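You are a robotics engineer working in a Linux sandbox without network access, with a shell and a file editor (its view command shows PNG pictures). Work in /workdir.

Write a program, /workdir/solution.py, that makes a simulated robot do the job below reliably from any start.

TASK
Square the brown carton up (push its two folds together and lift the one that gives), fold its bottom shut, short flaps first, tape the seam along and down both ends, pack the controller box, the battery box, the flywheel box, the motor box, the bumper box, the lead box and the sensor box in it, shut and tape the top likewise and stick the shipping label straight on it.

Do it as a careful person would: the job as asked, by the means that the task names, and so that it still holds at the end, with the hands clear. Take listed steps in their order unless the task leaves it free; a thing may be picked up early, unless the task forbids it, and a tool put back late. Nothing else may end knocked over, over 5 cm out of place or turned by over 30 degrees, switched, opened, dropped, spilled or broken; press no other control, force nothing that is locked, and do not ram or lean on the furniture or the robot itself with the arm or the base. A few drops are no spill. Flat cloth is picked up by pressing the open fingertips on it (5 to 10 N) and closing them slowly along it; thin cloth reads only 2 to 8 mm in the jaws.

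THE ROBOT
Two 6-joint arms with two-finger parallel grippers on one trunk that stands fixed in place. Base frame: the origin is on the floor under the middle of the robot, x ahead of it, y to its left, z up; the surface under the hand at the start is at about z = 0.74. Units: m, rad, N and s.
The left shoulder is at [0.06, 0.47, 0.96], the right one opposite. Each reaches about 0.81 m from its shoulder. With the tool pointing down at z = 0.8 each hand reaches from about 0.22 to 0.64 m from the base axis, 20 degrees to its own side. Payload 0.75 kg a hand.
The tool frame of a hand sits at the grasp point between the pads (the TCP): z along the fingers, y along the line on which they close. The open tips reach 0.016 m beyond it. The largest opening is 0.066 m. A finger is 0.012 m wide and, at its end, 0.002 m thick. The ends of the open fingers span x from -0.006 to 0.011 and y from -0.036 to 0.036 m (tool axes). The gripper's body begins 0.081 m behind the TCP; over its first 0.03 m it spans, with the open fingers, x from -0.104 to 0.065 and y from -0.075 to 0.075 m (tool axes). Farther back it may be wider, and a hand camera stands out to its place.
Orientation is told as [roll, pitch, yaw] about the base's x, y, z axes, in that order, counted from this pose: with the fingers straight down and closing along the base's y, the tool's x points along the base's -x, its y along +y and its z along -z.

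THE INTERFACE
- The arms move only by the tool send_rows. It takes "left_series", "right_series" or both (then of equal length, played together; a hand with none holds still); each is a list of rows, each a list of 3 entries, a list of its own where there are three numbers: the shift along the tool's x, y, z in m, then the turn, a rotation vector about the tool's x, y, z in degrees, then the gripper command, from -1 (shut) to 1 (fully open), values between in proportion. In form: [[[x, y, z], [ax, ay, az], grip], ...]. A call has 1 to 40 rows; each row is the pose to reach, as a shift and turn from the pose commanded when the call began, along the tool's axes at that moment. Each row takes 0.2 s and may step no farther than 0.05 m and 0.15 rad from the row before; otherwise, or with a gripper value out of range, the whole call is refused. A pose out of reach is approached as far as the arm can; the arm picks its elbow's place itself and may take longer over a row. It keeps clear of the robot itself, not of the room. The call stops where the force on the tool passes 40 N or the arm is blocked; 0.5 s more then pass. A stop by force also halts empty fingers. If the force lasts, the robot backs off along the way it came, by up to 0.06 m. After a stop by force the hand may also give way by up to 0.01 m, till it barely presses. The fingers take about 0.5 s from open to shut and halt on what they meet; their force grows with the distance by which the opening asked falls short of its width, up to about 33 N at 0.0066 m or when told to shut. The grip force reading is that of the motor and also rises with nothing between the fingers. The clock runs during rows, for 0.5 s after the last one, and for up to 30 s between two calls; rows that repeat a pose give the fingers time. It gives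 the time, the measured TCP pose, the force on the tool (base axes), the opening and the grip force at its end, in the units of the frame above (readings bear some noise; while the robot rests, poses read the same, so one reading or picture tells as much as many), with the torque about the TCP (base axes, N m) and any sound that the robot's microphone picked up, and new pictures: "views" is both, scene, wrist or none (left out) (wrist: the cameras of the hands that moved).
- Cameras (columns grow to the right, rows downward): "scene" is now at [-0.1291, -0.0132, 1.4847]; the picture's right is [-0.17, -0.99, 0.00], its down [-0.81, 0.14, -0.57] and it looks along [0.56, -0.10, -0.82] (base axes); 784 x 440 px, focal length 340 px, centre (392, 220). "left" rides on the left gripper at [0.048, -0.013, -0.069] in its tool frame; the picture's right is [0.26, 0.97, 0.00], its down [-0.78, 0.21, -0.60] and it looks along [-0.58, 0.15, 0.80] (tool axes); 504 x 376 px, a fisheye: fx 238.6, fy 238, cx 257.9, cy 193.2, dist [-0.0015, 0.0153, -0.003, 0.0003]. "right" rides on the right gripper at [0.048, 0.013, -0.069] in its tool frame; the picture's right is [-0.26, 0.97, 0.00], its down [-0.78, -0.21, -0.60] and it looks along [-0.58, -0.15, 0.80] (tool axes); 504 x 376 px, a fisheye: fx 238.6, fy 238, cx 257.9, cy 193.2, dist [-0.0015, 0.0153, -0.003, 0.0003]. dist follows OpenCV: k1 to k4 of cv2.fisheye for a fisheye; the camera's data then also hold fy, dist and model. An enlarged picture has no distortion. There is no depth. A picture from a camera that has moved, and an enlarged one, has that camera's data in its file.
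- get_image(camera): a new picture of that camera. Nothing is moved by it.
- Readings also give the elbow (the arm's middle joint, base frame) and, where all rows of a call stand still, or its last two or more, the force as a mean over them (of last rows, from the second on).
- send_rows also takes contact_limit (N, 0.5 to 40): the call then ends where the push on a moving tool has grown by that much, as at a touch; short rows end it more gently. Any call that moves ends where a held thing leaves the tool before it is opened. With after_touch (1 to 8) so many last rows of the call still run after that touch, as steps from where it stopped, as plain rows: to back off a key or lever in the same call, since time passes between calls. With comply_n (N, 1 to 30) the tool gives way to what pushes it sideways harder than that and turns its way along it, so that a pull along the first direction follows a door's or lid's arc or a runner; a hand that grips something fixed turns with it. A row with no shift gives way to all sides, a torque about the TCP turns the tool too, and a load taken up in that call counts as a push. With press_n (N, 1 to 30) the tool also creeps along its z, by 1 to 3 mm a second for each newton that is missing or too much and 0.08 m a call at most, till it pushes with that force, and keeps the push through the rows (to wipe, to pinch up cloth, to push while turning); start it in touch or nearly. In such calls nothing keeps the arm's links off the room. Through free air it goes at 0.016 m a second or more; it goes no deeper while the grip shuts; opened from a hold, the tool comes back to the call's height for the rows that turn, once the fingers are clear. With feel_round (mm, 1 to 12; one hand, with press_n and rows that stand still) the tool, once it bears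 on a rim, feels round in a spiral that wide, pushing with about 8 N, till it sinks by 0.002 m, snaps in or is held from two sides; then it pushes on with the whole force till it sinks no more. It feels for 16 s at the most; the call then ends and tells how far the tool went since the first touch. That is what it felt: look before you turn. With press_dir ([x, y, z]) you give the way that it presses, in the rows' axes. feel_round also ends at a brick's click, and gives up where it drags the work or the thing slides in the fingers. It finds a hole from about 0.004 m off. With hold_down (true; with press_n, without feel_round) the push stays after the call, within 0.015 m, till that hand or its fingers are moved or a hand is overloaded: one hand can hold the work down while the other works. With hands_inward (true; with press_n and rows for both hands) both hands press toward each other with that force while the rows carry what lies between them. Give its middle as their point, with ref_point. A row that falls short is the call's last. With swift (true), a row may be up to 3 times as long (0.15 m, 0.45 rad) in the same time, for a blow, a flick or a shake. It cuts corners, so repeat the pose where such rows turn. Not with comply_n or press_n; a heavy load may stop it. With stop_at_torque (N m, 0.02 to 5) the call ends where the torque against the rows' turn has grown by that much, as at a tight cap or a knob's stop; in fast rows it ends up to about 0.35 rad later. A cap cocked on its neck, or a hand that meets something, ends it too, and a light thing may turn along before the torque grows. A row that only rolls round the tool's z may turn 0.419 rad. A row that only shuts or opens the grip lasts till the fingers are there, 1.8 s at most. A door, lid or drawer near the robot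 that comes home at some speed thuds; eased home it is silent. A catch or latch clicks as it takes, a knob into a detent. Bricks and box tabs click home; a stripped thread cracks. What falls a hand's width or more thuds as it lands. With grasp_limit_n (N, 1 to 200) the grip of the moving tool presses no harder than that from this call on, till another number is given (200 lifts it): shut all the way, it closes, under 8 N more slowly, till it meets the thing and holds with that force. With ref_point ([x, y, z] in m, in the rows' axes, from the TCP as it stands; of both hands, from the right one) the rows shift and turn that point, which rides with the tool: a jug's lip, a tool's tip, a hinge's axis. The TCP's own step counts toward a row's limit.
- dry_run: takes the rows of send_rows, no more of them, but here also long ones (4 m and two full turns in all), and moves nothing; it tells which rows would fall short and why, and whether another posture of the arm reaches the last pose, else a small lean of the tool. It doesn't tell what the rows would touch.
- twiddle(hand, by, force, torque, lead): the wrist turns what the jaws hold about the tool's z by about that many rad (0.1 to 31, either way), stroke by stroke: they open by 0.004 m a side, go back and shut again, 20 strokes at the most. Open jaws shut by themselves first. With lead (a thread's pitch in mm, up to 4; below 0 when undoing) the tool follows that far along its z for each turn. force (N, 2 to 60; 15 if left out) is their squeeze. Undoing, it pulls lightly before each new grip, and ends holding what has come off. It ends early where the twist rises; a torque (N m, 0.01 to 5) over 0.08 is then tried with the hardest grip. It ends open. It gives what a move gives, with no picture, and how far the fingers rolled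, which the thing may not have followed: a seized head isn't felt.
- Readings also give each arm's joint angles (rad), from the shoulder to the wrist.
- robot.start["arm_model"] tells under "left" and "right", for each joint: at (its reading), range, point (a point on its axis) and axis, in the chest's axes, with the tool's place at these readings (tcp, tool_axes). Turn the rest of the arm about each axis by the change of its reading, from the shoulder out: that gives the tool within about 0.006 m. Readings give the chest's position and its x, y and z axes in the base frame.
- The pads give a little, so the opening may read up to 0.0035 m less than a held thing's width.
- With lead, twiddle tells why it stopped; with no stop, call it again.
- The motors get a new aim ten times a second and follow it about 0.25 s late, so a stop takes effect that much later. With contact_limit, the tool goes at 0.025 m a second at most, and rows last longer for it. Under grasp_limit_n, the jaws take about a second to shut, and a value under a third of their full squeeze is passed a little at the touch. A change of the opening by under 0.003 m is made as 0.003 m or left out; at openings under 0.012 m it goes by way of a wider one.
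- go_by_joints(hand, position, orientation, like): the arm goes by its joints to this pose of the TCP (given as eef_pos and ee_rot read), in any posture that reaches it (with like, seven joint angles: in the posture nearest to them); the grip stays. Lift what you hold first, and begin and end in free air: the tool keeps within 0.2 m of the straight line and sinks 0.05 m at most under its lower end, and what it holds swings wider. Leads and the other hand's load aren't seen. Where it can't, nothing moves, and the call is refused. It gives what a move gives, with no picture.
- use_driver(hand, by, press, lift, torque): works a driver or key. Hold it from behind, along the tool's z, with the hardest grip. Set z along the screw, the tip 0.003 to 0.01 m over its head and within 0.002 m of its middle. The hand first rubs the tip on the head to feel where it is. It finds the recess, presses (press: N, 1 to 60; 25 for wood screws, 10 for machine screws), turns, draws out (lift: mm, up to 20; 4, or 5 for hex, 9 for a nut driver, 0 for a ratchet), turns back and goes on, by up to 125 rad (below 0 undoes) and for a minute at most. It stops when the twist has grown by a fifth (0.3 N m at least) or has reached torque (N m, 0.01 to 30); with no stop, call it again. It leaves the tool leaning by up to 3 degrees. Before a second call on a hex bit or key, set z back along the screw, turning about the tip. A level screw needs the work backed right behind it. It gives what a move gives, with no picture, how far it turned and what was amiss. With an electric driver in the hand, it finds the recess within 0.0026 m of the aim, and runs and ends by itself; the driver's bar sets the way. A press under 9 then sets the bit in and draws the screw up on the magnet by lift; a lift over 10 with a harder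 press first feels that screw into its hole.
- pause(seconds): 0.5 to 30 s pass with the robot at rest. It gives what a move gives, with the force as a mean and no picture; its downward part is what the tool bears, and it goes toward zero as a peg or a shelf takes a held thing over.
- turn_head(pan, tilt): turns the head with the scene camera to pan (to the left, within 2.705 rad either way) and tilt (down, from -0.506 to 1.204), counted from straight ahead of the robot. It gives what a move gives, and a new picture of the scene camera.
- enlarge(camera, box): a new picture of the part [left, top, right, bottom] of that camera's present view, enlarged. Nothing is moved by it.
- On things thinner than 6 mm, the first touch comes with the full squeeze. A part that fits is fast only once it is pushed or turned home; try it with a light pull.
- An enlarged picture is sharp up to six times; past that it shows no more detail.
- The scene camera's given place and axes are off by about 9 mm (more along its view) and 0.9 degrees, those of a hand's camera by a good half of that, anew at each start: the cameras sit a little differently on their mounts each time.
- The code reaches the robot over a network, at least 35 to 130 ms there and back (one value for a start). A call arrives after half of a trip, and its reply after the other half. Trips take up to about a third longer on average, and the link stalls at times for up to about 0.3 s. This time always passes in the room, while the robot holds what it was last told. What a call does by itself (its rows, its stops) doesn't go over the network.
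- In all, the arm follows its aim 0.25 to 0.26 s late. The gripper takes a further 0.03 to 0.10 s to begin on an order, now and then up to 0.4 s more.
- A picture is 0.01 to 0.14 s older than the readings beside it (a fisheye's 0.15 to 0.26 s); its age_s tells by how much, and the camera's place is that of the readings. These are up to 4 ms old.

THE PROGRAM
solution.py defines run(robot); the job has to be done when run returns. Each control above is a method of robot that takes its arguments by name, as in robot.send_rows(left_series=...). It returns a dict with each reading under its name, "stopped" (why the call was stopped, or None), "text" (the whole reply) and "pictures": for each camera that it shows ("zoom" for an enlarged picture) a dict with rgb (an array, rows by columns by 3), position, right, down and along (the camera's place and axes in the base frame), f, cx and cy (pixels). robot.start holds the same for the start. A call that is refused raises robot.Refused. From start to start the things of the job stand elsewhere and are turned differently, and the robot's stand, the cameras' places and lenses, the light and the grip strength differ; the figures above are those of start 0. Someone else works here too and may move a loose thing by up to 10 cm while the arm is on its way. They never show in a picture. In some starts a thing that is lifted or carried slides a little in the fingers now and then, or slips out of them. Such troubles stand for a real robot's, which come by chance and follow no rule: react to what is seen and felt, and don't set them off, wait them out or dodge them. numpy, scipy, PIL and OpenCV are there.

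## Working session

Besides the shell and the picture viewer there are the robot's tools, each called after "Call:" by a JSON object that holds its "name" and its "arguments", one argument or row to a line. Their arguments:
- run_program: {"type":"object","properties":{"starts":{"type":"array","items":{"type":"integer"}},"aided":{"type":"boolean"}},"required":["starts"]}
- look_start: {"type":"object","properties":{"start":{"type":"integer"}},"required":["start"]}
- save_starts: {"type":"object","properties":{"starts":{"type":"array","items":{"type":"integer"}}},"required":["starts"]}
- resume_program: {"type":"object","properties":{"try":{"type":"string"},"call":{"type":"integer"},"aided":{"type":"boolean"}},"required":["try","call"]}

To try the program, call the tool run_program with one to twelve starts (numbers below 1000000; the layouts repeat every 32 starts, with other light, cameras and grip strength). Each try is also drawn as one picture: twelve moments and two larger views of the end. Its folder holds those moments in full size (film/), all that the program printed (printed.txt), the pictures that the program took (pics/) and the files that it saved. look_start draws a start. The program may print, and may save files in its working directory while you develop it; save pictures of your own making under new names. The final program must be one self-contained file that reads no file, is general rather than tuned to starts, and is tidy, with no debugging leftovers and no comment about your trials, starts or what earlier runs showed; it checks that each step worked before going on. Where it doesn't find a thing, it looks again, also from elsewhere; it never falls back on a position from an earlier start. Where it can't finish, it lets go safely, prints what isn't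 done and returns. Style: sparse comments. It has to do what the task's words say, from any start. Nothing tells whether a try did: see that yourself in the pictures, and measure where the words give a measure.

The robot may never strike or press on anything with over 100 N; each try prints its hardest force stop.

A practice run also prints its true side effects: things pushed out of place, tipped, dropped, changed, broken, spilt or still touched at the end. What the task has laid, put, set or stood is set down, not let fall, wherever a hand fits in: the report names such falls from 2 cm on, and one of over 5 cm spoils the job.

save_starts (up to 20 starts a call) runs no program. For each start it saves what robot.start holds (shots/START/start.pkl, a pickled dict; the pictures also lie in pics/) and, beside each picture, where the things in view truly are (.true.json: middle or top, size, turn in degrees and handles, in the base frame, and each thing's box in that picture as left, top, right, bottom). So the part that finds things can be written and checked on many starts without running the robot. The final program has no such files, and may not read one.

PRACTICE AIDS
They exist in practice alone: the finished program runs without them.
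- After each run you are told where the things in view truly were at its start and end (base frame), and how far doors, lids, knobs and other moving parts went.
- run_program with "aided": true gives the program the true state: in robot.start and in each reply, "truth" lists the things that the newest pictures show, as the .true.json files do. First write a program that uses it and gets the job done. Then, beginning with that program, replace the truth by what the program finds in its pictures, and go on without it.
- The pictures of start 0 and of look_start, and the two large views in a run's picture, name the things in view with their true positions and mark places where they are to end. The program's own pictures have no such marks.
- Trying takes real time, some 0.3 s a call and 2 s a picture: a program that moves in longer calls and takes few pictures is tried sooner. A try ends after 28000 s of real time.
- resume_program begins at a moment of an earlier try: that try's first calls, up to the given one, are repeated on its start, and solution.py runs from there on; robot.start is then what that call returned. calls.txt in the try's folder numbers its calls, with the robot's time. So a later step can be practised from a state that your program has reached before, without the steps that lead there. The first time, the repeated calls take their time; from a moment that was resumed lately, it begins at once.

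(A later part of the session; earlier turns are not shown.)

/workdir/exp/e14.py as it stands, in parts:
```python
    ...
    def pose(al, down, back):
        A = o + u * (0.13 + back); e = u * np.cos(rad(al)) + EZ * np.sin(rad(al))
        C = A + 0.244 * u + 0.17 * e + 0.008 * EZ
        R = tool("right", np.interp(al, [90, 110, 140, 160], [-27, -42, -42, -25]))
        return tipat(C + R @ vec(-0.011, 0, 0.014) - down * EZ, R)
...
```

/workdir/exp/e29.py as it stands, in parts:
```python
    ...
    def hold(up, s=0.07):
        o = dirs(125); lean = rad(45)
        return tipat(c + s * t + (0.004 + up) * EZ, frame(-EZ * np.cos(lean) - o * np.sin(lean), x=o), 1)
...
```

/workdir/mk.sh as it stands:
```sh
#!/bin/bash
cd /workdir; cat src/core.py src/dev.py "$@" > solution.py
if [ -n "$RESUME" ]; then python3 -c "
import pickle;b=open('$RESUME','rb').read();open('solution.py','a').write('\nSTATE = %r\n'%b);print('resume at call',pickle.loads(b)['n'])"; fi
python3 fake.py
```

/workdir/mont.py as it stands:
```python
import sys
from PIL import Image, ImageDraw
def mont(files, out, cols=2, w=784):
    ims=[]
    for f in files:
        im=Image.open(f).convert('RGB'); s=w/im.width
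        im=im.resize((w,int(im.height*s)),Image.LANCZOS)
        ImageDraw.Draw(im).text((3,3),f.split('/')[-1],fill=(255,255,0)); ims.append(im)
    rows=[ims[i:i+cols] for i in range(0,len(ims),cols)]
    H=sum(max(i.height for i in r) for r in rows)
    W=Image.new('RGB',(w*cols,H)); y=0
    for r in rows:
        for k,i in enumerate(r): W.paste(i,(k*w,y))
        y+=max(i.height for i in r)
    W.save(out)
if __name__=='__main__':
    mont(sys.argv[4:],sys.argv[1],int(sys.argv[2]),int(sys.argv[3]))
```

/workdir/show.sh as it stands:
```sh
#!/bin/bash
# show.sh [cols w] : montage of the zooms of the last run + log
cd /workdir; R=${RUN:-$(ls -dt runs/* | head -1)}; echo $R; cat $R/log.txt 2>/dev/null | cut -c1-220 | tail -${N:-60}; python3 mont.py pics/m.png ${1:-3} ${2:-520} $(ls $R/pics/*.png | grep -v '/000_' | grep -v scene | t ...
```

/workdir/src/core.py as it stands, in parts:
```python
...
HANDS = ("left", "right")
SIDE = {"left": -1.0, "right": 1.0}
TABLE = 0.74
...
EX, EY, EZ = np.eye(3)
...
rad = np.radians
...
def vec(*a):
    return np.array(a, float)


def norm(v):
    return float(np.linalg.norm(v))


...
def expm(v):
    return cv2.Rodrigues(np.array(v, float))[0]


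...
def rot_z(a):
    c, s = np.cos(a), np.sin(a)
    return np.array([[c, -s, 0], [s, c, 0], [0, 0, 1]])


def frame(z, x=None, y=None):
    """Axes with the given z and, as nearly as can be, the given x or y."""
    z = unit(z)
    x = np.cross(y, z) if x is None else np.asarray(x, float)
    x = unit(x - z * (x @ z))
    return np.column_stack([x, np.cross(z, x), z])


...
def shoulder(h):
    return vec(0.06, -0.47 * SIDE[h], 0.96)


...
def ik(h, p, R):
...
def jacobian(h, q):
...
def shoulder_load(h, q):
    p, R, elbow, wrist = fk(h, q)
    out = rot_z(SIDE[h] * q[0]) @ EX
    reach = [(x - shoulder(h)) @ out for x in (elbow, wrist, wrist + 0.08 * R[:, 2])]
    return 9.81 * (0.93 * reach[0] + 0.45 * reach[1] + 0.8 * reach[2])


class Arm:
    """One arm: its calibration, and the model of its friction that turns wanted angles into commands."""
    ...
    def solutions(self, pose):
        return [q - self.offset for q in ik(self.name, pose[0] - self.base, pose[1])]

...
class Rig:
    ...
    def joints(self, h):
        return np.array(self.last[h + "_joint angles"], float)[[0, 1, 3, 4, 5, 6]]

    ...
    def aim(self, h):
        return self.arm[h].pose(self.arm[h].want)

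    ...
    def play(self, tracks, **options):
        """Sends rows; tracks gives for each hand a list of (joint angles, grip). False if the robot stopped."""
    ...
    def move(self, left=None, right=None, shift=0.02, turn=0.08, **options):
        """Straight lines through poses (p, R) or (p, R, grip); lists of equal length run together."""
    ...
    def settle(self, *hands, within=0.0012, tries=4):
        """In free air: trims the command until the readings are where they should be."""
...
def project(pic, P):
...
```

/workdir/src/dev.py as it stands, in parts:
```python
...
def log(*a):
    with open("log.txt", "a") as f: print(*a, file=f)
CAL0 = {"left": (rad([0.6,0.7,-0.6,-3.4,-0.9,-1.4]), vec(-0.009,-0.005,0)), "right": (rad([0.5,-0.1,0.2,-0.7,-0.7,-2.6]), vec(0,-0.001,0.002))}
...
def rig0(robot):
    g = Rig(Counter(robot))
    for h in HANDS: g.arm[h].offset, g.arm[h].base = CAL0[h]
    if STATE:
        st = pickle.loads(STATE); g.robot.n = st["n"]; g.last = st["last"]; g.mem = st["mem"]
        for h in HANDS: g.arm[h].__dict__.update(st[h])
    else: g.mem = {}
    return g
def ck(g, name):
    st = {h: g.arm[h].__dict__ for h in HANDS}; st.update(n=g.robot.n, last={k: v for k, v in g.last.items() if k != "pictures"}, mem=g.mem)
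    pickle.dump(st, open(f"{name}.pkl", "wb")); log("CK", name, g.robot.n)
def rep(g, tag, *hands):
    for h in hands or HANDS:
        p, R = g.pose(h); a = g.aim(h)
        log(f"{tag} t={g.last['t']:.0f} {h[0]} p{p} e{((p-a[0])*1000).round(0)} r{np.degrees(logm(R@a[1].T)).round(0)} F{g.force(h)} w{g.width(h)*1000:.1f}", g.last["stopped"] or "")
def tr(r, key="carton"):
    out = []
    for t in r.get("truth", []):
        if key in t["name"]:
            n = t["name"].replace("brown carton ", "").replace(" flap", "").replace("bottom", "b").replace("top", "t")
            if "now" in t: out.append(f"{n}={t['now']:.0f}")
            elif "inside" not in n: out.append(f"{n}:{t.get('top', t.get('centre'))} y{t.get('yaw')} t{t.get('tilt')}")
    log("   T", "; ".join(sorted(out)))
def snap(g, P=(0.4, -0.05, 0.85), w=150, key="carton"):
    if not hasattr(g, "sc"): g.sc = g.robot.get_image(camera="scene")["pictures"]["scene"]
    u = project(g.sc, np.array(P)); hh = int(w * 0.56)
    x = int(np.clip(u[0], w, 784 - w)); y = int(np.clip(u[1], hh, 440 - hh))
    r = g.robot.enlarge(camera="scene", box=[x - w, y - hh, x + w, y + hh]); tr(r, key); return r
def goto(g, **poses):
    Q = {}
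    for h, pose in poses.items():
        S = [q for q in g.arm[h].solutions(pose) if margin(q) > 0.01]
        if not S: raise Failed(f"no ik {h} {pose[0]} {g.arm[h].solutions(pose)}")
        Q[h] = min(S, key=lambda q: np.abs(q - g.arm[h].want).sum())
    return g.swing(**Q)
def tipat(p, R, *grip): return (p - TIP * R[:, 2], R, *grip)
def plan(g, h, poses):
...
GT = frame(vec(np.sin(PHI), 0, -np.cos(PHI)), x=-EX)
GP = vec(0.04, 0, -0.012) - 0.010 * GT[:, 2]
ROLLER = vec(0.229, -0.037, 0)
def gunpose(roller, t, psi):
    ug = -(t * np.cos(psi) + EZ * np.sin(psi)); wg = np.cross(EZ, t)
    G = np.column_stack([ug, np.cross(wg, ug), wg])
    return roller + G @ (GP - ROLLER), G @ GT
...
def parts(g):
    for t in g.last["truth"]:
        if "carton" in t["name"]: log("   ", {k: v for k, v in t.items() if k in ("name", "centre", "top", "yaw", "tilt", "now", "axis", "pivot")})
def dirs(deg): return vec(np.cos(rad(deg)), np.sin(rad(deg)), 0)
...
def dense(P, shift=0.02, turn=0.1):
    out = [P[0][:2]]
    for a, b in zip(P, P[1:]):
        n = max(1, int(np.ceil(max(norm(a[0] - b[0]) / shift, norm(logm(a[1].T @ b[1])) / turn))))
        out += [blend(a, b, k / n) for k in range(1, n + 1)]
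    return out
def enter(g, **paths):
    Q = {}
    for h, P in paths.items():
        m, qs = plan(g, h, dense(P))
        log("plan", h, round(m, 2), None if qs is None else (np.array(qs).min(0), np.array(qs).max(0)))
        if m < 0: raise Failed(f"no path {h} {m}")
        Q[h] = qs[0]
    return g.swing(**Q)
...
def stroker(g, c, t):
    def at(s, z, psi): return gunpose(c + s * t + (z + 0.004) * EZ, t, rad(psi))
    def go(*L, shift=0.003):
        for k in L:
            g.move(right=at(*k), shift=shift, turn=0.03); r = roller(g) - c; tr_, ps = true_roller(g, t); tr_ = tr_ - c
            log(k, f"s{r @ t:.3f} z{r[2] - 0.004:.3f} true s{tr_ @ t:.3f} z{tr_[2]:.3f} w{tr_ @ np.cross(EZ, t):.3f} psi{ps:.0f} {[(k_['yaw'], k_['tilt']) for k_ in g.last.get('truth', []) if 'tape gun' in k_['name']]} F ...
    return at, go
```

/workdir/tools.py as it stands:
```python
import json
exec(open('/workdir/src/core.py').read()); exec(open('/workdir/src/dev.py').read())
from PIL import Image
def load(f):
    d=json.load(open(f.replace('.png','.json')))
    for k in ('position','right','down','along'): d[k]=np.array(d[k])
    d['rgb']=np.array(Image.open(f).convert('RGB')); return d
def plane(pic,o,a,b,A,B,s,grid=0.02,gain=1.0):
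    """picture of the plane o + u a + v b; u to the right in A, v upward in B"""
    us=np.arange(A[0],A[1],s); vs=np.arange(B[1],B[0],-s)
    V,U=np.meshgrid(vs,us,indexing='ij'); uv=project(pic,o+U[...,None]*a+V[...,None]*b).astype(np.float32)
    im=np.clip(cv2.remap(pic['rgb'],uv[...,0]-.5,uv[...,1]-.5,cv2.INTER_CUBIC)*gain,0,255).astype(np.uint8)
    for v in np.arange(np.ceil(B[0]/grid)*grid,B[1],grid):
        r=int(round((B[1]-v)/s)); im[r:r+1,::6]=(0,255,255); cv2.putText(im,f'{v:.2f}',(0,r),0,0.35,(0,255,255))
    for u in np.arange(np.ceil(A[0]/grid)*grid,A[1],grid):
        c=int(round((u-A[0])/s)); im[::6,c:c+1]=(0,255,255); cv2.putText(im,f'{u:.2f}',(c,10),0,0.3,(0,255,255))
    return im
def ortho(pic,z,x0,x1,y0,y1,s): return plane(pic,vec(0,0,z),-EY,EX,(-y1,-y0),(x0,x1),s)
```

View /workdir/pics/m.png

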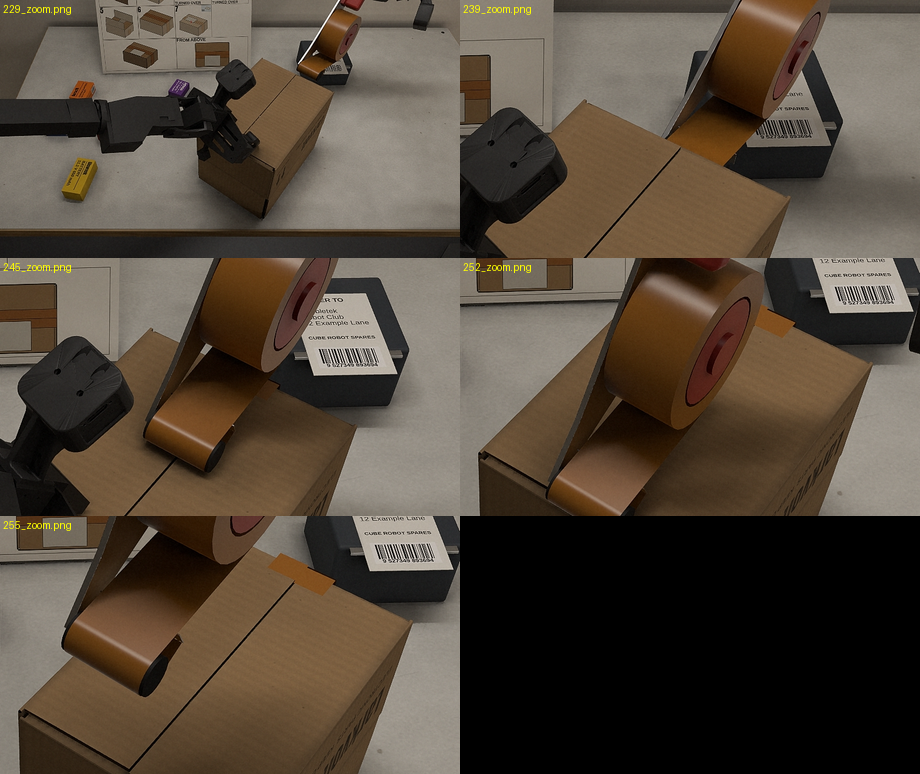

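```bash
cd /workdir
cat >> src/dev.py <<'E'
def swivel(g, qb, pt, n=24):
    """wrist joints straight to qb, the tool point pt going straight"""
    A = g.arm["right"]; qa = A.want.copy(); where = lambda q: (lambda p, R: p + R @ pt)(*A.pose(q))
    Q = []
    for k in np.arange(1, n + 1) / n:
        q = qa + (qb - qa) * k; goal = where(qa) * (1 - k) + where(qb) * k
        q[:3] = least_squares(lambda x: where(np.r_[x, q[3:]]) - goal, q[:3]).x; Q.append(q)
    log("swivel", np.degrees(Q[n // 2]).round(0), "tilt", [round(np.degrees(np.arcsin((A.pose(q)[1] @ GT.T)[2, 2]))) for q in Q[::4]])
    return g.play({"right": [(q, A.grip) for q in Q]})
E
cat > exp/e31.py <<'E'
def run(robot):
    g = rig0(robot); robot = g.robot
    t = dirs(143); c = vec(0.405, -0.125, 0.931); w = dirs(233)
    def look(s): snap(g, c + s * t, 70, "brown carton wall")
    g.arm["right"].trim[:] = 0
    at, go = stroker(g, c, t)
    go((-0.11, 0.03, 110), shift=0.01); go((-0.11, 0.002, 110), (-0.07, 0.002, 105), (-0.03, 0.002, 100)); look(-0.05)
    def side(up):
        o = dirs(80); lean = rad(45)
        return tipat(c + 0.0 * t - 0.062 * w + up * EZ, frame(-EZ * np.cos(lean) - o * np.sin(lean), x=o), -1)
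    lp, lR = g.pose("left"); g.move(left=[(lp + 0.02 * EZ, lR), side(0.02), side(0)], shift=0.01); g.move(left=side(-0.04), shift=0.004); rep(g, "side", "left")
    go((-0.03, 0.045, 95)); A = g.arm["right"]
    qb = A.solutions(at(-0.03, 0.045, 55))[0]; log(np.degrees(A.want).round(0), np.degrees(qb).round(0))
    ck(g, "before")
E
RESUME=runs/050_start0/mid.pkl ./mk.sh exp/e31.py; tail -3 /tmp/fake/log.txt
cat > an7.py <<'E'
exec(open('an4.py').read().split('if __name__')[0])
for top,(x,y,d) in ((.931,(.405,-.125,143)),(.931,(.37,-.13,130)),(.845,(.43,-.15,130))):
    c=vec(x,y,0); t=dirs(d); print(top,x,y,d)
    for s in (-.06,-.03,0,.03,.06,.09):
        print('   ',s,*[np.degrees(ik('right',*gunpose(c+s*t+(top+.03)*EZ,t,rad(psi)))[0][3:]).round(0) for psi in (115,100,85,70,55,40)])
E
python3 an7.py
```

```text
resume at call 201
fake ok 7 calls 533 s
(-0.03, 0.045, 95) s-0.033 z0.050 true s-0.016 z0.018 w0.004 psi110 [(137.0, 92)] F-3.4 -2.0 w0.0
[  26.    1.   84. -147.  -49.  -32.] [  61.   -5.   97.  -44.   41. -164.]
CK before 210
0.931 0.405 -0.125 143
    -0.06 [ 54.  64. 137.] [ 42.  54. 138.] [ 23.  43. 145.] [ -6.  34. 163.] [ -43.   34. -169.] [ -72.   43. -149.]
    -0.03 [ 54.  60. 137.] [ 40.  50. 140.] [ 18.  41. 151.] [-14.  35. 172.] [ -48.   38. -163.] [ -72.   47. -148.]
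    0 [ 54.  57. 138.] [ 37.  47. 144.] [ 13.  39. 158.] [ -21.   37. -179.] [ -51.   42. -158.] [ -72.   51. -146.]
    0.03 [ 53.  53. 140.] [ 34.  44. 149.] [  6.  38. 166.] [ -27.   39. -171.] [ -54.   46. -154.] [ -72.   56. -145.]
    0.06 [ 52.  50. 142.] [ 30.  42. 155.] [ -1.  38. 175.] [ -32.   41. -164.] [ -55.   50. -151.] [ -71.   59. -145.]
    0.09 [ 50.  46. 145.] [ 25.  39. 161.] [  -8.   38. -177.] [ -37.   44. -158.] [ -57.   54. -149.] [ -70.   63. -145.]
0.931 0.37 -0.13 130
    -0.06 [ 53.  50. 141.] [ 30.  41. 154.] [ -3.  38. 177.] [ -35.   43. -161.] [ -57.   52. -148.] [ -71.   62. -143.]
    -0.03 [ 51.  46. 144.] [ 24.  39. 162.] [ -10.   38. -174.] [ -39.   46. -155.] [ -58.   56. -146.] [ -71.   66. -142.]
    0 [ 48.  42. 149.] [ 18.  37. 170.] [ -17.   40. -165.] [ -43.   49. -150.] [ -59.   60. -144.] [ -70.   69. -143.]
    0.03 [ 45.  38. 154.] [ 10.  35. 180.] [ -23.   42. -157.] [ -45.   53. -146.] [ -59.   64. -143.] [ -69.   73. -143.]
    0.06 [ 40.  34. 161.] [   2.   35. -170.] [ -29.   44. -150.] [ -47.   56. -143.] [ -59.   67. -142.] [ -69.   76. -144.]
    0.09 [ 34.  31. 169.] [  -6.   35. -160.] [ -33.   47. -144.] [ -49.   59. -140.] [ -59.   70. -142.] [ -68.   79. -146.]
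0.845 0.43 -0.15 130
    -0.06 [ 64.  47. 123.] [ 48.  34. 130.] [ 15.  23. 156.] [ -38.   24. -159.] [ -69.   36. -135.] [ -84.   50. -127.]
    -0.03 [ 65.  43. 123.] [ 45.  30. 135.] [  4.  22. 169.] [ -45.   27. -150.] [ -69.   40. -133.] [ -82.   54. -127.]
    0 [ 65.  39. 125.] [ 41.  27. 142.] [  -7.   22. -178.] [ -49.   31. -144.] [ -69.   44. -131.] [ -80.   57. -128.]
    0.03 [ 65.  35. 127.] [ 35.  24. 150.] [ -18.   23. -165.] [ -52.   34. -138.] [ -68.   48. -130.] [ -78.   60. -129.]
    0.06 [ 65.  31. 129.] [ 26.  21. 161.] [ -27.   25. -154.] [ -54.   38. -135.] [ -67.   52. -130.] [ -76.   64. -130.]
    0.09 [ 64.  27. 133.] [ 15.  19. 175.] [ -34.   27. -144.] [ -55.   42. -132.] [ -66.   55. -130.] [ -74.   67. -132.]
```

```bash
cd /workdir; cat >> exp/e31.py <<'E'
    swivel(g, qb, GT.T @ (ROLLER - GP)); rep(g, "swivelled", "right"); look(0)
    go((-0.04, 0.002, 55), (0.0, 0.002, 50), (0.05, 0.002, 45), (0.10, 0.002, 38), (0.118, 0.002, 35)); look(0.08); ck(g, "end")
    go((0.135, 0.002, 33), (0.142, -0.008, 30), (0.138, -0.018, 26), (0.125, -0.018, 22)); look(0.12)
    go((0.112, -0.018, 20), (0.10, -0.018, 20), (0.10, -0.035, 20), (0.10, -0.05, 20), (0.10, -0.06, 20)); look(0.12); tr(g.last); ck(g, "down")
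    go((0.16, -0.05, 30), (0.17, 0.02, 35), (0.17, 0.10, 35), shift=0.01); look(0.12)
E
RESUME=runs/050_start0/mid.pkl ./mk.sh exp/e31.py; grep swivel /tmp/fake/log.txt
```

```text
resume at call 201
fake ok 25 calls 582 s
swivel [  42.  -25.  126.  -92.   -0. -104.] tilt [-3, -14, -21, -23, -19, -9]
swivelled t=539 r p[ 0.372 -0.092  1.154] e[ 6. -1. -7.] r[0. 2. 0.] F[ 4.9  0.8 -2. ] w0.0 
```

Call:
{"name": "resume_program", "arguments": {
  "try": "050_start0",
  "call": 201,
  "aided": true
}}

```text
start 0: the program ran to its end; ended at 582 s after 32 calls; force stops 0; side effects: sp carton back bottom is still touched; sp gun is still touched; picture: runs/051_start0/film.png
truly, at the start (base frame, m): controller box middle [0.504, 0.351, 0.752], turned -90.0 degrees; brown carton inside top [0.357, -0.026, 0.828], turned -94.0 degrees; battery box middle [0.346, 0.275, 0.756], turned 169.0 degrees; flywheel box middle [0.573, -0.086, 0.75], turned 89.0 degrees; motor box middle [0.469, 0.225, 0.759], turned -131.0 degrees; bumper box middle [0.613, 0.326, 0.754], turned -10.0 degrees; lead box middle [0.589, -0.2, 0.753], turned 131.0 degrees; sensor box middle [0.63, 0.07, 0.751], turned 156.0 degrees; shipping label middle [0.682, -0.331, 0.815], turned -88.0 degrees; brown carton front bottom flap middle [0.308, -0.022, 0.742], turned to 0.0 degrees (shut 90.0, open 0.0); brown carton back bottom flap middle [0.295, -0.191, 0.752], turned to 0.0 degrees (shut 90.0, open 0.0); brown carton left bottom flap middle [0.315, 0.013, 0.749], turned to 0.0 degrees (shut 90.0, open 0.0); brown carton back wall middle [0.388, -0.199, 0.752], turned to 178.0 degrees (shut 90.0, open 0.0); brown carton left wall middle [0.404, 0.006, 0.749], turned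 to 2.0 degrees (shut 90.0, open 0.0); brown carton left top flap middle [0.494, -0.001, 0.749], turned to 0.0 degrees (shut 90.0, open 0.0); brown carton front top flap middle [0.495, -0.037, 0.742], turned to 0.0 degrees (shut 90.0, open 0.0)
truly, at the end (base frame, m): brown carton middle [0.352, -0.195, 0.876], turned -37.0 degrees; controller box middle [0.504, 0.351, 0.752], turned -90.0 degrees; brown carton inside top [0.404, -0.125, 0.921], turned -37.0 degrees; battery box middle [0.346, 0.275, 0.756], turned 169.0 degrees; motor box middle [0.469, 0.225, 0.759], turned -131.0 degrees; bumper box middle [0.613, 0.326, 0.754], turned -10.0 degrees; sensor box middle [0.63, 0.07, 0.751], turned 156.0 degrees; shipping label middle [0.682, -0.331, 0.815], turned -88.0 degrees; brown carton back bottom flap middle [0.432, -0.092, 0.927], turned to 90.3 degrees (shut 90.0, open 0.0); brown carton back wall middle [0.458, -0.057, 0.876], turned to 91.0 degrees (shut 90.0, open 0.0); red tape gun middle [0.198, 0.018, 1.147], turned -44.0 degrees; brown carton left bottom flap middle [0.342, -0.079, 0.923], turned to 90.0 degrees (shut 90.0, open 0.0); brown carton front bottom flap middle [0.378, -0.16, 0.927], turned to 90.0 degrees (shut 90.0, open 0.0); brown carton left wall middle [0.308, -0.053, 0.876], turned to 89.0 degrees (shut 90.0, open 0.0); brown carton right top flap middle [0.503, -0.199, 0.786], turned to 0.1 degrees (shut 90.0, open 0.0); brown carton left top flap middle [0.308, -0.053, 0.786], turned to -0.1 degrees (shut 90.0, open 0.0)
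truly, parts that move: brown carton front bottom flap turns from 90 (shut) to 0 (open) degrees: 0 at the start, 0 to 90.3 on the way, 90 at the end; brown carton back bottom flap turns from 90 (shut) to 0 (open) degrees: 0 at the start, 0 to 90.3 on the way, 90.3 at the end; brown carton left bottom flap turns from 90 (shut) to 0 (open) degrees: 0 at the start, 0 to 90.2 on the way, 90 at the end; brown carton back wall turns from 90 (shut) to 0 (open) degrees: 178 at the start, 91 to 178 on the way, 91 at the end; brown carton left wall turns from 90 (shut) to 0 (open) degrees: 2 at the start, 2 to 89 on the way, 89 at the end; brown carton left top flap turns from 90 (shut) to 0 (open) degrees: 0 at the start, -0.1 to 0 on the way, -0.1 at the end; brown carton front top flap turns from 90 (shut) to 0 (open) degrees: 0 at the start, 0 to 0.9 on the way, 0.8 at the end; brown carton right bottom flap turns from 90 (shut) to 0 (open) degrees: 90 at the start, 90 to 90.1 on the way, 90 at the end
```

```bash
cd /workdir; ./show.sh 3 440
```

```text
runs/051_start0
   #202 send_rows: heard: rip
(-0.11, 0.03, 110) s-0.113 z0.030 true s-0.111 z0.030 w0.008 psi110 [(142.0, 90)] F4.0 -6.8 w21.7
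   #203 send_rows: heard: snap, rip
(-0.11, 0.002, 110) s-0.104 z0.014 true s-0.096 z0.017 w0.005 psi115 [(142.0, 90)] F-2.0 4.2 w21.8
   #204 send_rows: heard: rip
(-0.07, 0.002, 105) s-0.068 z0.014 true s-0.059 z0.017 w0.007 psi109 [(143.0, 90)] F-4.8 4.3 w21.8
   #205 send_rows: heard: rip, rip
(-0.03, 0.002, 100) s-0.027 z0.014 true s-0.021 z0.017 w0.008 psi103 [(143.0, 90)] F-2.7 3.5 w21.8
   T 
side t=529 l p[ 0.45  -0.072  0.946] e[ 6. -8. 43.] r[-4. -2.  1.] F[ 3.7 -4.7 24.3] w0.0 
(-0.03, 0.045, 95) s-0.031 z0.043 true s-0.025 z0.044 w0.008 psi97 [(154.0, 89)] F-0.9 -5.6 w21.7
[  26.    1.   84. -147.  -49.  -32.] [  61.   -5.   97.  -44.   41. -164.]
CK before 210
swivel [  42.  -25.  126.  -92.   -0. -104.] tilt [-3, -14, -21, -23, -19, -9]
swivelled t=539 r p[ 0.363 -0.094  1.163] e[-3. -3.  2.] r[ 1.  1. -0.] F[-2.1 -3.5 -5. ] w21.7 
   T 
   #213 send_rows: heard: rip
(-0.04, 0.002, 55) s-0.043 z0.013 true s-0.044 z0.012 w0.005 psi55 [(-37.0, 90)] F1.3 4.9 w21.7
   #214 send_rows: heard: rip
(0.0, 0.002, 50) s-0.002 z0.011 true s-0.005 z0.011 w0.005 psi50 [(-37.0, 90)] F-1.6 -1.7 w21.7
(0.05, 0.002, 45) s0.049 z0.010 true s0.046 z0.010 w0.005 psi45 [(-38.0, 90)] F-2.8 -0.6 w21.7
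   #216 send_rows: heard: snap
(0.1, 0.002, 38) s0.102 z0.010 true s0.097 z0.010 w0.003 psi39 [(-38.0, 90)] F-1.8 -2.3 w21.7
(0.118, 0.002, 35) s0.119 z0.009 true s0.115 z0.010 w0.004 psi35 [(-38.0, 90)] F-2.9 -2.3 w21.7
   T 
CK end 218
(0.135, 0.002, 33) s0.139 z0.003 true s0.135 z0.004 w0.005 psi35 [(-38.0, 90)] F-2.9 -4.0 w21.7
(0.142, -0.008, 30) s0.146 z-0.008 true s0.144 z-0.009 w0.004 psi33 [(-38.0, 90)] F-2.4 -4.0 w21.7
(0.138, -0.018, 26) s0.144 z-0.021 true s0.143 z-0.022 w0.006 psi29 [(-38.0, 90)] F1.5 -3.6 w21.7
   #222 send_rows: heard: rip
(0.125, -0.018, 22) s0.138 z-0.023 true s0.143 z-0.034 w0.006 psi30 [(-38.0, 91)] F3.5 -2.4 w22.4
   T 
   #224 send_rows: heard: rip
(0.112, -0.018, 20) s0.126 z-0.025 true s0.143 z-0.049 w0.011 psi32 [(-42.0, 93)] F7.1 -3.1 w23.9
(0.1, -0.018, 20) s0.116 z-0.026 true s0.146 z-0.059 w0.013 psi37 [(-44.0, 93)] F9.7 -4.8 w25.1
(0.1, -0.035, 20) s0.114 z-0.040 true s0.145 z-0.074 w0.013 psi37 [(-45.0, 93)] F7.2 -1.4 w25.2
(0.1, -0.05, 20) s0.114 z-0.055 true s0.145 z-0.089 w0.013 psi37 [(-45.0, 93)] F5.2 -2.1 w25.2
(0.1, -0.06, 20) s0.114 z-0.065 true s0.145 z-0.099 w0.013 psi37 [(-46.0, 93)] F4.7 -2.4 w25.2
   T 
   T back b=90; back wall=91; brown carton:[0.352, -0.195, 0.876] y-37.0 t90; front b=90; left b=90; left t=-0; left wall=89; right b=90; right t=0; right wall=89
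CK down 229
(0.16, -0.05, 30) s0.164 z-0.052 true s0.193 z-0.078 w0.011 psi43 [(-46.0, 90)] F-0.6 -6.3 w24.7
(0.17, 0.02, 35) s0.174 z0.016 true s0.196 z-0.002 w0.010 psi45 [(-45.0, 89)] F1.1 -6.5 w23.9
   #232 send_rows: heard: snap
(0.17, 0.1, 35) s0.174 z0.098 true s0.195 z0.080 w0.010 psi45 [(-44.0, 90)] F-2.1 -6.5 w23.8
   T 
```

View /workdir/pics/m.png

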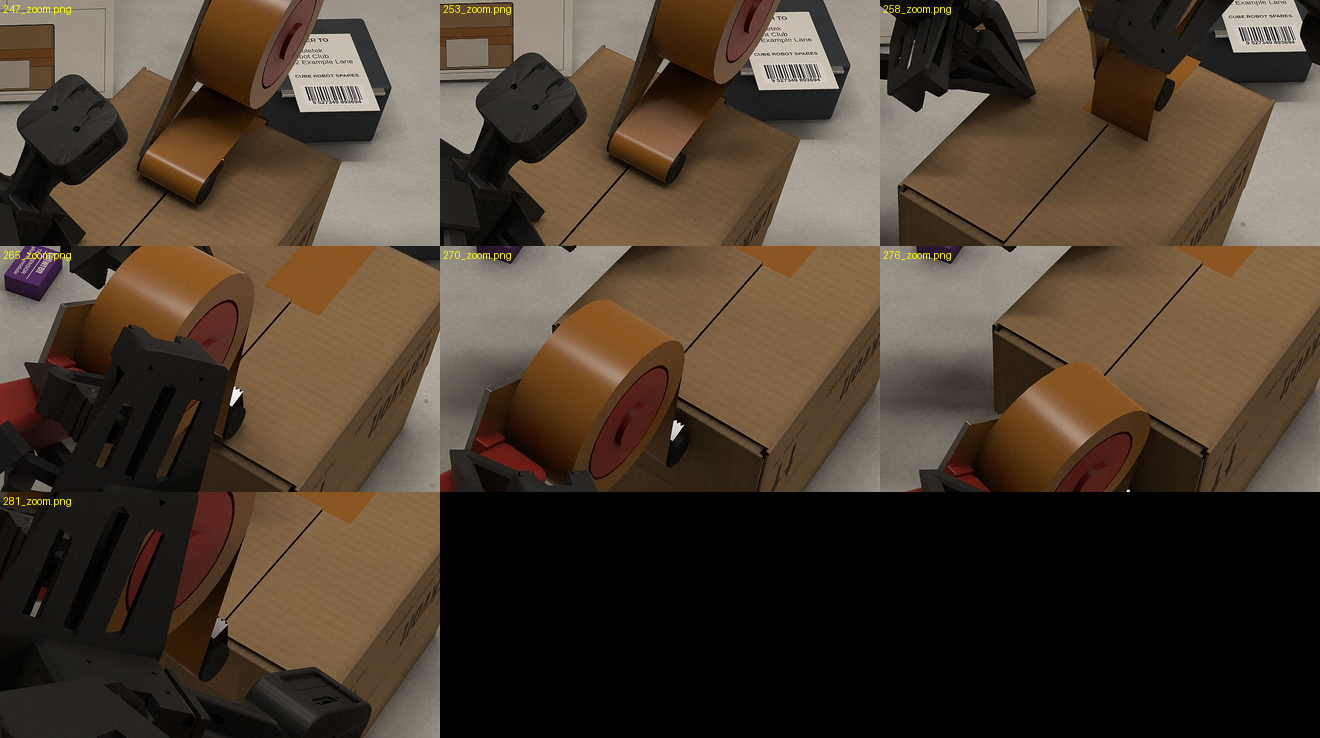

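```bash
cd /workdir
cat > an8.py <<'E'
exec(open('tools.py').read())
import glob
def things(n):
    T={}
    for f in glob.glob(f'shots/{n}/pics/*.true.json'):
        d=json.load(open(f)); d=d if isinstance(d,list) else d['things']
        for t in d: T[t['name']]=t
    return T
if __name__=='__main__':
  for n in range(16):
    T=things(n); out=[]
    for k,t in T.items():
        if not k.endswith('box'): continue
        c=np.array(t['centre']); L,W,H=t['size']; res=[]
        for h in HANDS:
            best=None
            for lean in (0,10,20,30,40,50,60):
                for a in ([0,180] if max(L,W)>.058 else [0,90,180,270]):
                    d=dirs(t['yaw']+a+(0 if L>=W else 90)); z=-EZ*np.cos(rad(lean))+d*np.sin(rad(lean))
                    w=vec(c[0],c[1],TABLE+H)+0.03*EZ-0.1997*z-shoulder(h)
                    if 0.22<norm(w)<0.59 and best is None: best=lean
            res.append('--' if best is None else f'{best:2d}')
        out.append(f"{k[:3]}({c[0]:.2f},{c[1]:+.2f}) {res[0]}/{res[1]}")
    print(n,' '.join(sorted(out)))
E
python3 an8.py
```

```text
0 bat(0.35,+0.28)  0/-- bum(0.61,+0.33)  0/-- con(0.50,+0.35)  0/-- fly(0.57,-0.09) --/20 lea(0.59,-0.20) --/10 mot(0.47,+0.23)  0/-- sen(0.63,+0.07) 40/--
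1 bat(0.33,+0.24)  0/-- bum(0.34,+0.14)  0/30 con(0.47,+0.07)  0/30 fly(0.63,-0.17) --/20 lea(0.56,+0.10) 20/-- mot(0.29,+0.04)  0/ 0 sen(0.63,+0.19) 20/--
2 bat(0.32,+0.27)  0/-- bum(0.47,+0.32)  0/-- con(0.39,+0.13)  0/40 fly(0.59,+0.25)  0/-- lea(0.54,+0.07) 20/-- mot(0.30,+0.11)  0/20 sen(0.47,+0.18)  0/--
3 bat(0.38,+0.27)  0/-- bum(0.42,+0.35)  0/-- con(0.51,+0.13)  0/-- fly(0.30,+0.37)  0/-- lea(0.59,+0.23)  0/-- mot(0.31,+0.18)  0/50 sen(0.40,+0.16)  0/50
4 bat(0.44,+0.12)  0/-- bum(0.62,+0.19) 30/-- con(0.47,+0.36)  0/-- fly(0.60,-0.04) 60/40 lea(0.58,+0.11) 20/-- mot(0.29,+0.13)  0/20 sen(0.40,+0.21)  0/--
5 bat(0.54,+0.16)  0/-- bum(0.52,+0.31)  0/-- con(0.42,+0.14)  0/-- fly(0.65,+0.23) 20/-- lea(0.65,-0.10) --/-- mot(0.42,+0.22)  0/-- sen(0.35,+0.25)  0/--
6 bat(0.35,+0.37)  0/-- bum(0.64,+0.12) 30/-- con(0.43,+0.25)  0/-- fly(0.46,+0.43)  0/-- lea(0.55,+0.31)  0/-- mot(0.34,+0.21)  0/50 sen(0.56,+0.21)  0/--
7 bat(0.32,+0.34)  0/-- bum(0.57,+0.21)  0/-- con(0.53,+0.41)  0/-- fly(0.69,+0.16) 60/-- lea(0.66,-0.14) --/40 mot(0.43,+0.34)  0/-- sen(0.44,+0.26)  0/--
8 bat(0.33,+0.25)  0/-- bum(0.57,+0.18)  0/-- con(0.60,-0.04) --/30 fly(0.44,+0.29)  0/-- lea(0.54,+0.06) 20/-- mot(0.37,+0.14)  0/40 sen(0.62,+0.28) 10/--
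9 bat(0.39,+0.36)  0/-- bum(0.55,+0.25)  0/-- con(0.52,+0.50)  0/-- fly(0.53,+0.34)  0/-- lea(0.53,+0.14)  0/-- mot(0.41,+0.51)  0/-- sen(0.29,+0.43)  0/--
10 bat(0.58,+0.27)  0/-- bum(0.64,+0.12) 30/-- con(0.33,+0.23)  0/-- fly(0.53,+0.17)  0/-- lea(0.64,-0.07) --/40 mot(0.45,+0.08)  0/40 sen(0.34,+0.12)  0/30
11 bat(0.41,+0.18)  0/-- bum(0.42,+0.36)  0/-- con(0.62,+0.14) 50/-- fly(0.65,+0.25) 20/-- lea(0.63,-0.10) --/40 mot(0.30,+0.33)  0/-- sen(0.54,+0.17)  0/--
12 bat(0.45,+0.34)  0/-- bum(0.43,+0.25)  0/-- con(0.39,+0.16)  0/-- fly(0.52,+0.18)  0/-- lea(0.55,-0.07) --/20 mot(0.34,+0.26)  0/-- sen(0.63,+0.17) 20/--
13 bat(0.52,+0.40)  0/-- bum(0.55,+0.16)  0/-- con(0.49,+0.28)  0/-- fly(0.67,+0.29) 20/-- lea(0.66,+0.19) --/-- mot(0.33,+0.25)  0/-- sen(0.36,+0.39)  0/--
14 bat(0.42,+0.32)  0/-- bum(0.59,+0.31)  0/-- con(0.47,+0.22)  0/-- fly(0.52,+0.02) 20/40 lea(0.55,+0.13) 10/-- mot(0.34,+0.16)  0/40 sen(0.29,+0.30)  0/--
15 bat(0.42,+0.37)  0/-- bum(0.54,+0.32)  0/-- con(0.62,+0.07) --/-- fly(0.64,+0.19) 20/-- lea(0.62,-0.09) --/-- mot(0.30,+0.34)  0/-- sen(0.31,+0.26)  0/--
```

```bash
cd /workdir
cat > exp/e32.py <<'E'
def run(robot):
    g = rig0(robot); robot = g.robot
    t = dirs(143); c = vec(0.405, -0.125, 0.931)
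    at, go = stroker(g, c, t)
    go((0.16, -0.05, 30), (0.17, 0.02, 35), (0.17, 0.12, 45), shift=0.015)
    lp, lR = g.pose("left"); g.move(left=[(lp + 0.05 * EZ, lR), (lp + vec(0, 0.25, 0.12), lR)])
    G = rot_z(rad(-13)); o = vec(0.367, -0.428, 0.769); R = G @ GT; p = o + G @ GP
    go((0.05, 0.12, 50), shift=0.02)
    goto(g, right=(p + 0.3 * EZ, R)); g.move(right=(p + 0.04 * EZ, R)); g.settle("right"); rep(g, "over", "right"); snap(g, o, key="tape")
    g.move(right=(p - 0.002 * EZ, R), shift=0.005); rep(g, "down", "right"); g.hold(3, right=1); g.move(right=(p + 0.25 * EZ, R)); snap(g, o, key="tape"); ck(g, "gunback")
    flip(g, vec(0.405, -0.125, 0), 143, vec(0.375, -0.03, 0), 122)
def flip(g, c0, a0, c1, a1):
    mid, am = vec(0.39, -0.05, 0), 112
    def hand(h, c, a, z, turn, k, gap, sgn, way):
        t = dirs(a); Q = expm(t * rad(turn) * way); inward = SIDE[h] * t
        y = Q @ np.cross(EZ, t); up = Q @ EZ
        return tipat(c + z * EZ - inward * (0.124 + gap), frame(inward * np.cos(rad(k)) - up * np.sin(rad(k)), y=sgn * y), 1)
    def path(h, sgn, way):
        H = lambda *a: hand(h, *a, sgn, way); sq = -0.014
        return [[H(c0, a0, 0.96, 0, 45, 0.05)], [H(c0, a0, 0.845, 0, 38, 0.025)], [H(c0, a0, 0.845, 0, 38, sq)],
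                [H(c0, a0, 0.88, 0, 38, sq), H(c0, a0, 0.92, 0, 38, sq)] + [H(c0 + (mid - c0) * k, a0 + (am - a0) * k, 0.92, 0, 38, sq) for k in (0.25, 0.5, 0.75, 1)],
                [H(mid, am, 0.92, a, 38 * np.cos(rad(a)), sq) for a in range(10, 91, 10)], [H(mid, am, 0.92, a, 38 * np.cos(rad(a)), sq) for a in range(100, 181, 10)],
                [H(mid + (c1 - mid) * k, am + (a1 - am) * k, 0.92 - 0.07 * k, 180, -38, sq) for k in (0.5, 1)], [H(c1, a1, 0.82, 180, -38, sq)], [H(c1, a1, 0.825, 180, -38, 0.03), H(c1, a1, 0.96, 180, -45, 0.06)]]
    best = {}
    for way in (1, -1):
        for h in HANDS:
            for sgn in (1, -1):
                m, Q = plan(g, h, dense([p for s in path(h, sgn, way) for p in s]))
                if Q is not None: log(way, h, sgn, round(m, 2), np.degrees(np.array(Q).min(0)).round(0), np.degrees(np.array(Q).max(0)).round(0))
                if m > best.get((way, h), (-9,))[0]: best[way, h] = (m, sgn)
    way = max((1, -1), key=lambda w: min(best[w, h][0] for h in HANDS))
    S = {h: path(h, best[way, h][1], way) for h in HANDS}
    g.hold(left=1, right=1); enter(g, **{h: [p for s in S[h] for p in s] for h in HANDS})
    for i in range(1, 9):
        g.move(**{h: S[h][i] for h in HANDS}, shift=0.005 if i in (2, 7) else 0.015, turn=0.06)
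        if i == 1: g.settle(*HANDS)
        rep(g, f"s{i}"); snap(g, key="carton inside" if i < 8 else "carton")
    parts(g); ck(g, "upright")
E
RESUME=runs/051_start0/down.pkl ./mk.sh exp/e32.py; grep -E "^-?1 |plan" /tmp/fake/log.txt
```

```text
resume at call 229
FAKE: out of reach right 13
FAKE: out of reach right 13
  File "/workdir/fake.py", line 31, in <module>
    try: S['run'](r); print('fake ok',r.n,'calls',round(r.now['t']),'s')
         ~~~~~~~~^^^
  File "<string>", line 460, in run
  File "<string>", line 480, in flip
  File "<string>", line 480, in <lambda>
  File "<string>", line 480, in <genexpr>
KeyError: (1, 'right')

1 left 1 0.63 [  35.  -12.   96.  -90.  -69. -108.] [ 76.  33. 140.  45.  39.  80.]
1 left -1 -0.87 [  35.  -12.   96.   90.  -37. -108.] [ 76.  33. 140. 225.  71.  80.]
-1 left 1 -0.87 [  35.  -12.   96.   90.  -37. -222.] [ 76.  33. 140. 225.  71. 119.]
-1 left -1 -0.82 [  35.  -12.   96.  -90.  -69. -222.] [ 76.  33. 140.  45.  39. 119.]
```

```bash
cd /workdir; cat > an9.py <<'E'
exec(open('tools.py').read())
import itertools
def boxlines(lo,hi):
    C=np.array(list(itertools.product(*zip(lo,hi)))); return [(a,b) for a in C for b in C if (a!=b).sum()==1]
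def model(h,w):
    L=boxlines((-.022,-.075,-.106),(.022,.075,-.073))+boxlines((-.112,-.024,-.14),(-.062,.024,-.081))+boxlines((.03,.013*SIDE[h]-.016,-.1),(.066,.013*SIDE[h]+.016,-.062))+boxlines((-.03,-.03,-.2),(.03,.03,-.106))
    for s in (1,-1):
        for x0,x1 in ((-.006,-.025),(.011,.028)): L+=[(vec(x0,s*(w/2+.002),.016),vec(x1,s*(w/2+.033),-.065))]
    return L
st=pickle.load(open('runs/048_start0/ready.pkl','rb'))
out=[]
for f,h in (('runs/048_start0/pics/227_zoom.png','left'),('start0/pics/000_scene.png','left'),('start0/pics/000_scene.png','right')):
    last=st['last'] if 'runs' in f else pickle.load(open('shots/0/start.pkl','rb'))
    pic=load(f if 'runs' in f else 'shots/0/pics/000_scene.png'); q=np.array(last[h+'_joint angles'])[[0,1,3,4,5,6]]; A=Arm(h,q); A.offset,A.base=CAL0[h]; p,R=A.pose(q)
    k=3 if 'runs' in f else 4
    im=cv2.resize((255*(pic['rgb']/255.)**0.5).astype(np.uint8),None,fx=k,fy=k,interpolation=cv2.INTER_CUBIC)
    for a,b in model(h,.066): cv2.line(im,*[tuple((k*project(pic,p+R@x)).astype(int)) for x in (a,b)],(0,255,0),1)
    u=(k*project(pic,p-0.09*R[:,2])).astype(int); im=cv2.copyMakeBorder(im,300,300,300,300,0); out.append(im[u[1]+20:u[1]+580,u[0]+40:u[0]+560])
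Image.fromarray(np.hstack(out)).save('pics/m.png')
E
python3 an9.py
```

```text
(no output)
```

View /workdir/pics/m.png

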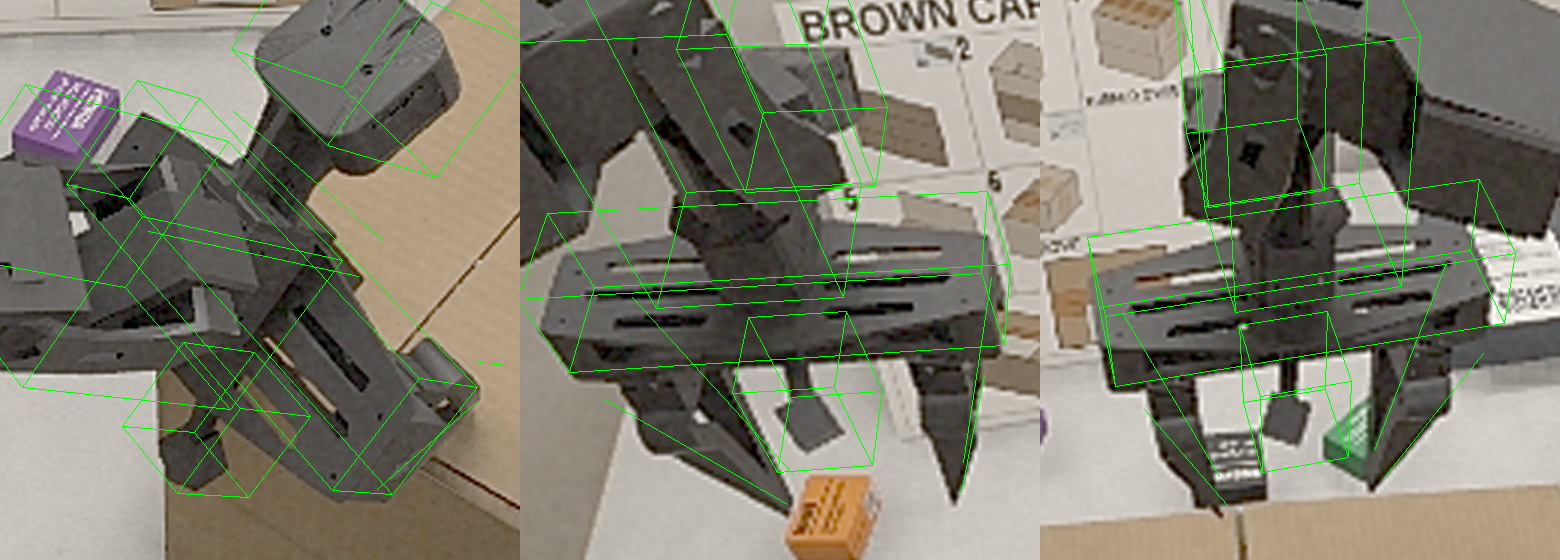

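```bash
cd /workdir
cat > an10.py <<'E'
exec(open('tools.py').read())
import glob
X=[];Y=[];L=[]
for f in glob.glob('runs/*/*.pkl'):
    st=pickle.load(open(f,'rb'))
    for h in HANDS:
        q=np.array(st['last'][h+'_joint angles'])[[0,1,3,4,5,6]]; W=np.r_[st['last'][h+'_force'],st['last'][h+'_ft_torque']]
        d=q-st[h]['sent']
        if np.abs(d).max()>0.4: continue
        X.append(jacobian(h,q).T@W); Y.append(d); L.append(shoulder_load(h,q))
X=np.array(X);Y=np.array(Y);L=np.array(L)
for j in range(6):
    A=np.c_[X[:,j],L,np.ones(len(L))]; k=np.linalg.lstsq(A,Y[:,j],rcond=None)[0]
    print(j,'compliance',k.round(4),'kp',round(1/k[0],1),'res',(A@k-Y[:,j]).std().round(4),'range',X[:,j].min().round(2),X[:,j].max().round(2))
E
python3 an10.py
```

```text
Traceback (most recent call last):
  File "/workdir/an10.py", line 7, in <module>
    q=np.array(st['last'][h+'_joint angles'])[[0,1,3,4,5,6]]; W=np.r_[st['last'][h+'_force'],st['last'][h+'_ft_torque']]
               ~~^^^^^^^^
KeyError: 'last'
```

```bash
cd /workdir; sed -i "s/^    for h in HANDS:/    for h in (HANDS if isinstance(st,dict) and 'last' in st else ()):/" an10.py; python3 an10.py
```

```text
0 compliance [ 0.006  0.002 -0.015] kp 171.0 res 0.0159 range -5.46 2.09
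1 compliance [ 0.006  0.004 -0.013] kp 176.3 res 0.0182 range -16.59 3.27
2 compliance [ 0.003 -0.002  0.012] kp 392.3 res 0.0263 range -10.53 3.27
3 compliance [ 0.013 -0.003  0.024] kp 79.2 res 0.0193 range -1.73 3.34
4 compliance [0.006 0.001 0.004] kp 158.1 res 0.0371 range -3.45 2.77
5 compliance [ 0.056  0.003 -0.024] kp 18.0 res 0.015 range -1.23 0.82
```

```bash
cd /workdir; cat > exp/e33.py <<'E'
def run(robot):
    g = rig0(robot); D = []
    def rec():
        for h in HANDS: D.append((h, g.joints(h), g.arm[h].sent.copy(), np.r_[g.last[h + "_force"], g.last[h + "_ft_torque"]]))
    g.hold(left=-1, right=-1); rng = np.random.default_rng(0)
    for (pl, pr, lean, d) in (((0.45, 0.47), (0.5, -0.55), 45, 0), ((0.4, 0.45), (0.35, -0.56), 35, 60), ((0.57, 0.45), (0.6, -0.5), 10, 0)):
        def pose(h, z, e=np.zeros(3), r=np.zeros(3)):
            o = dirs(d * SIDE[h]); p = pl if h == "left" else pr
            return tipat(vec(*p, z) + e, expm(r) @ frame(-EZ * np.cos(rad(lean)) + o * np.sin(rad(lean)), x=-o), -1)
        g.move(**{h: (g.aim(h)[0] + 0.03 * EZ, g.aim(h)[1]) for h in HANDS}); rec()
        goto(g, **{h: pose(h, 0.85)[:2] for h in HANDS}); rec()
        for z in (0.78, 0.75, 0.735, 0.725, 0.715):
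            g.move(**{h: pose(h, z) for h in HANDS}, shift=0.005); rec()
        for k in range(6):
            e, r = rng.uniform(-1, 1, 3) * 0.008, rng.uniform(-1, 1, 3) * 0.06
            g.move(**{h: pose(h, 0.72, e, r) for h in HANDS}, shift=0.005); rec()
        for z in (0.73, 0.76, 0.85):
            g.move(**{h: pose(h, z) for h in HANDS}, shift=0.01); rec()
    pickle.dump(D, open("stiff.dat", "wb"))
E
./mk.sh exp/e33.py
```

```text
fake ok 49 calls 84 s
```

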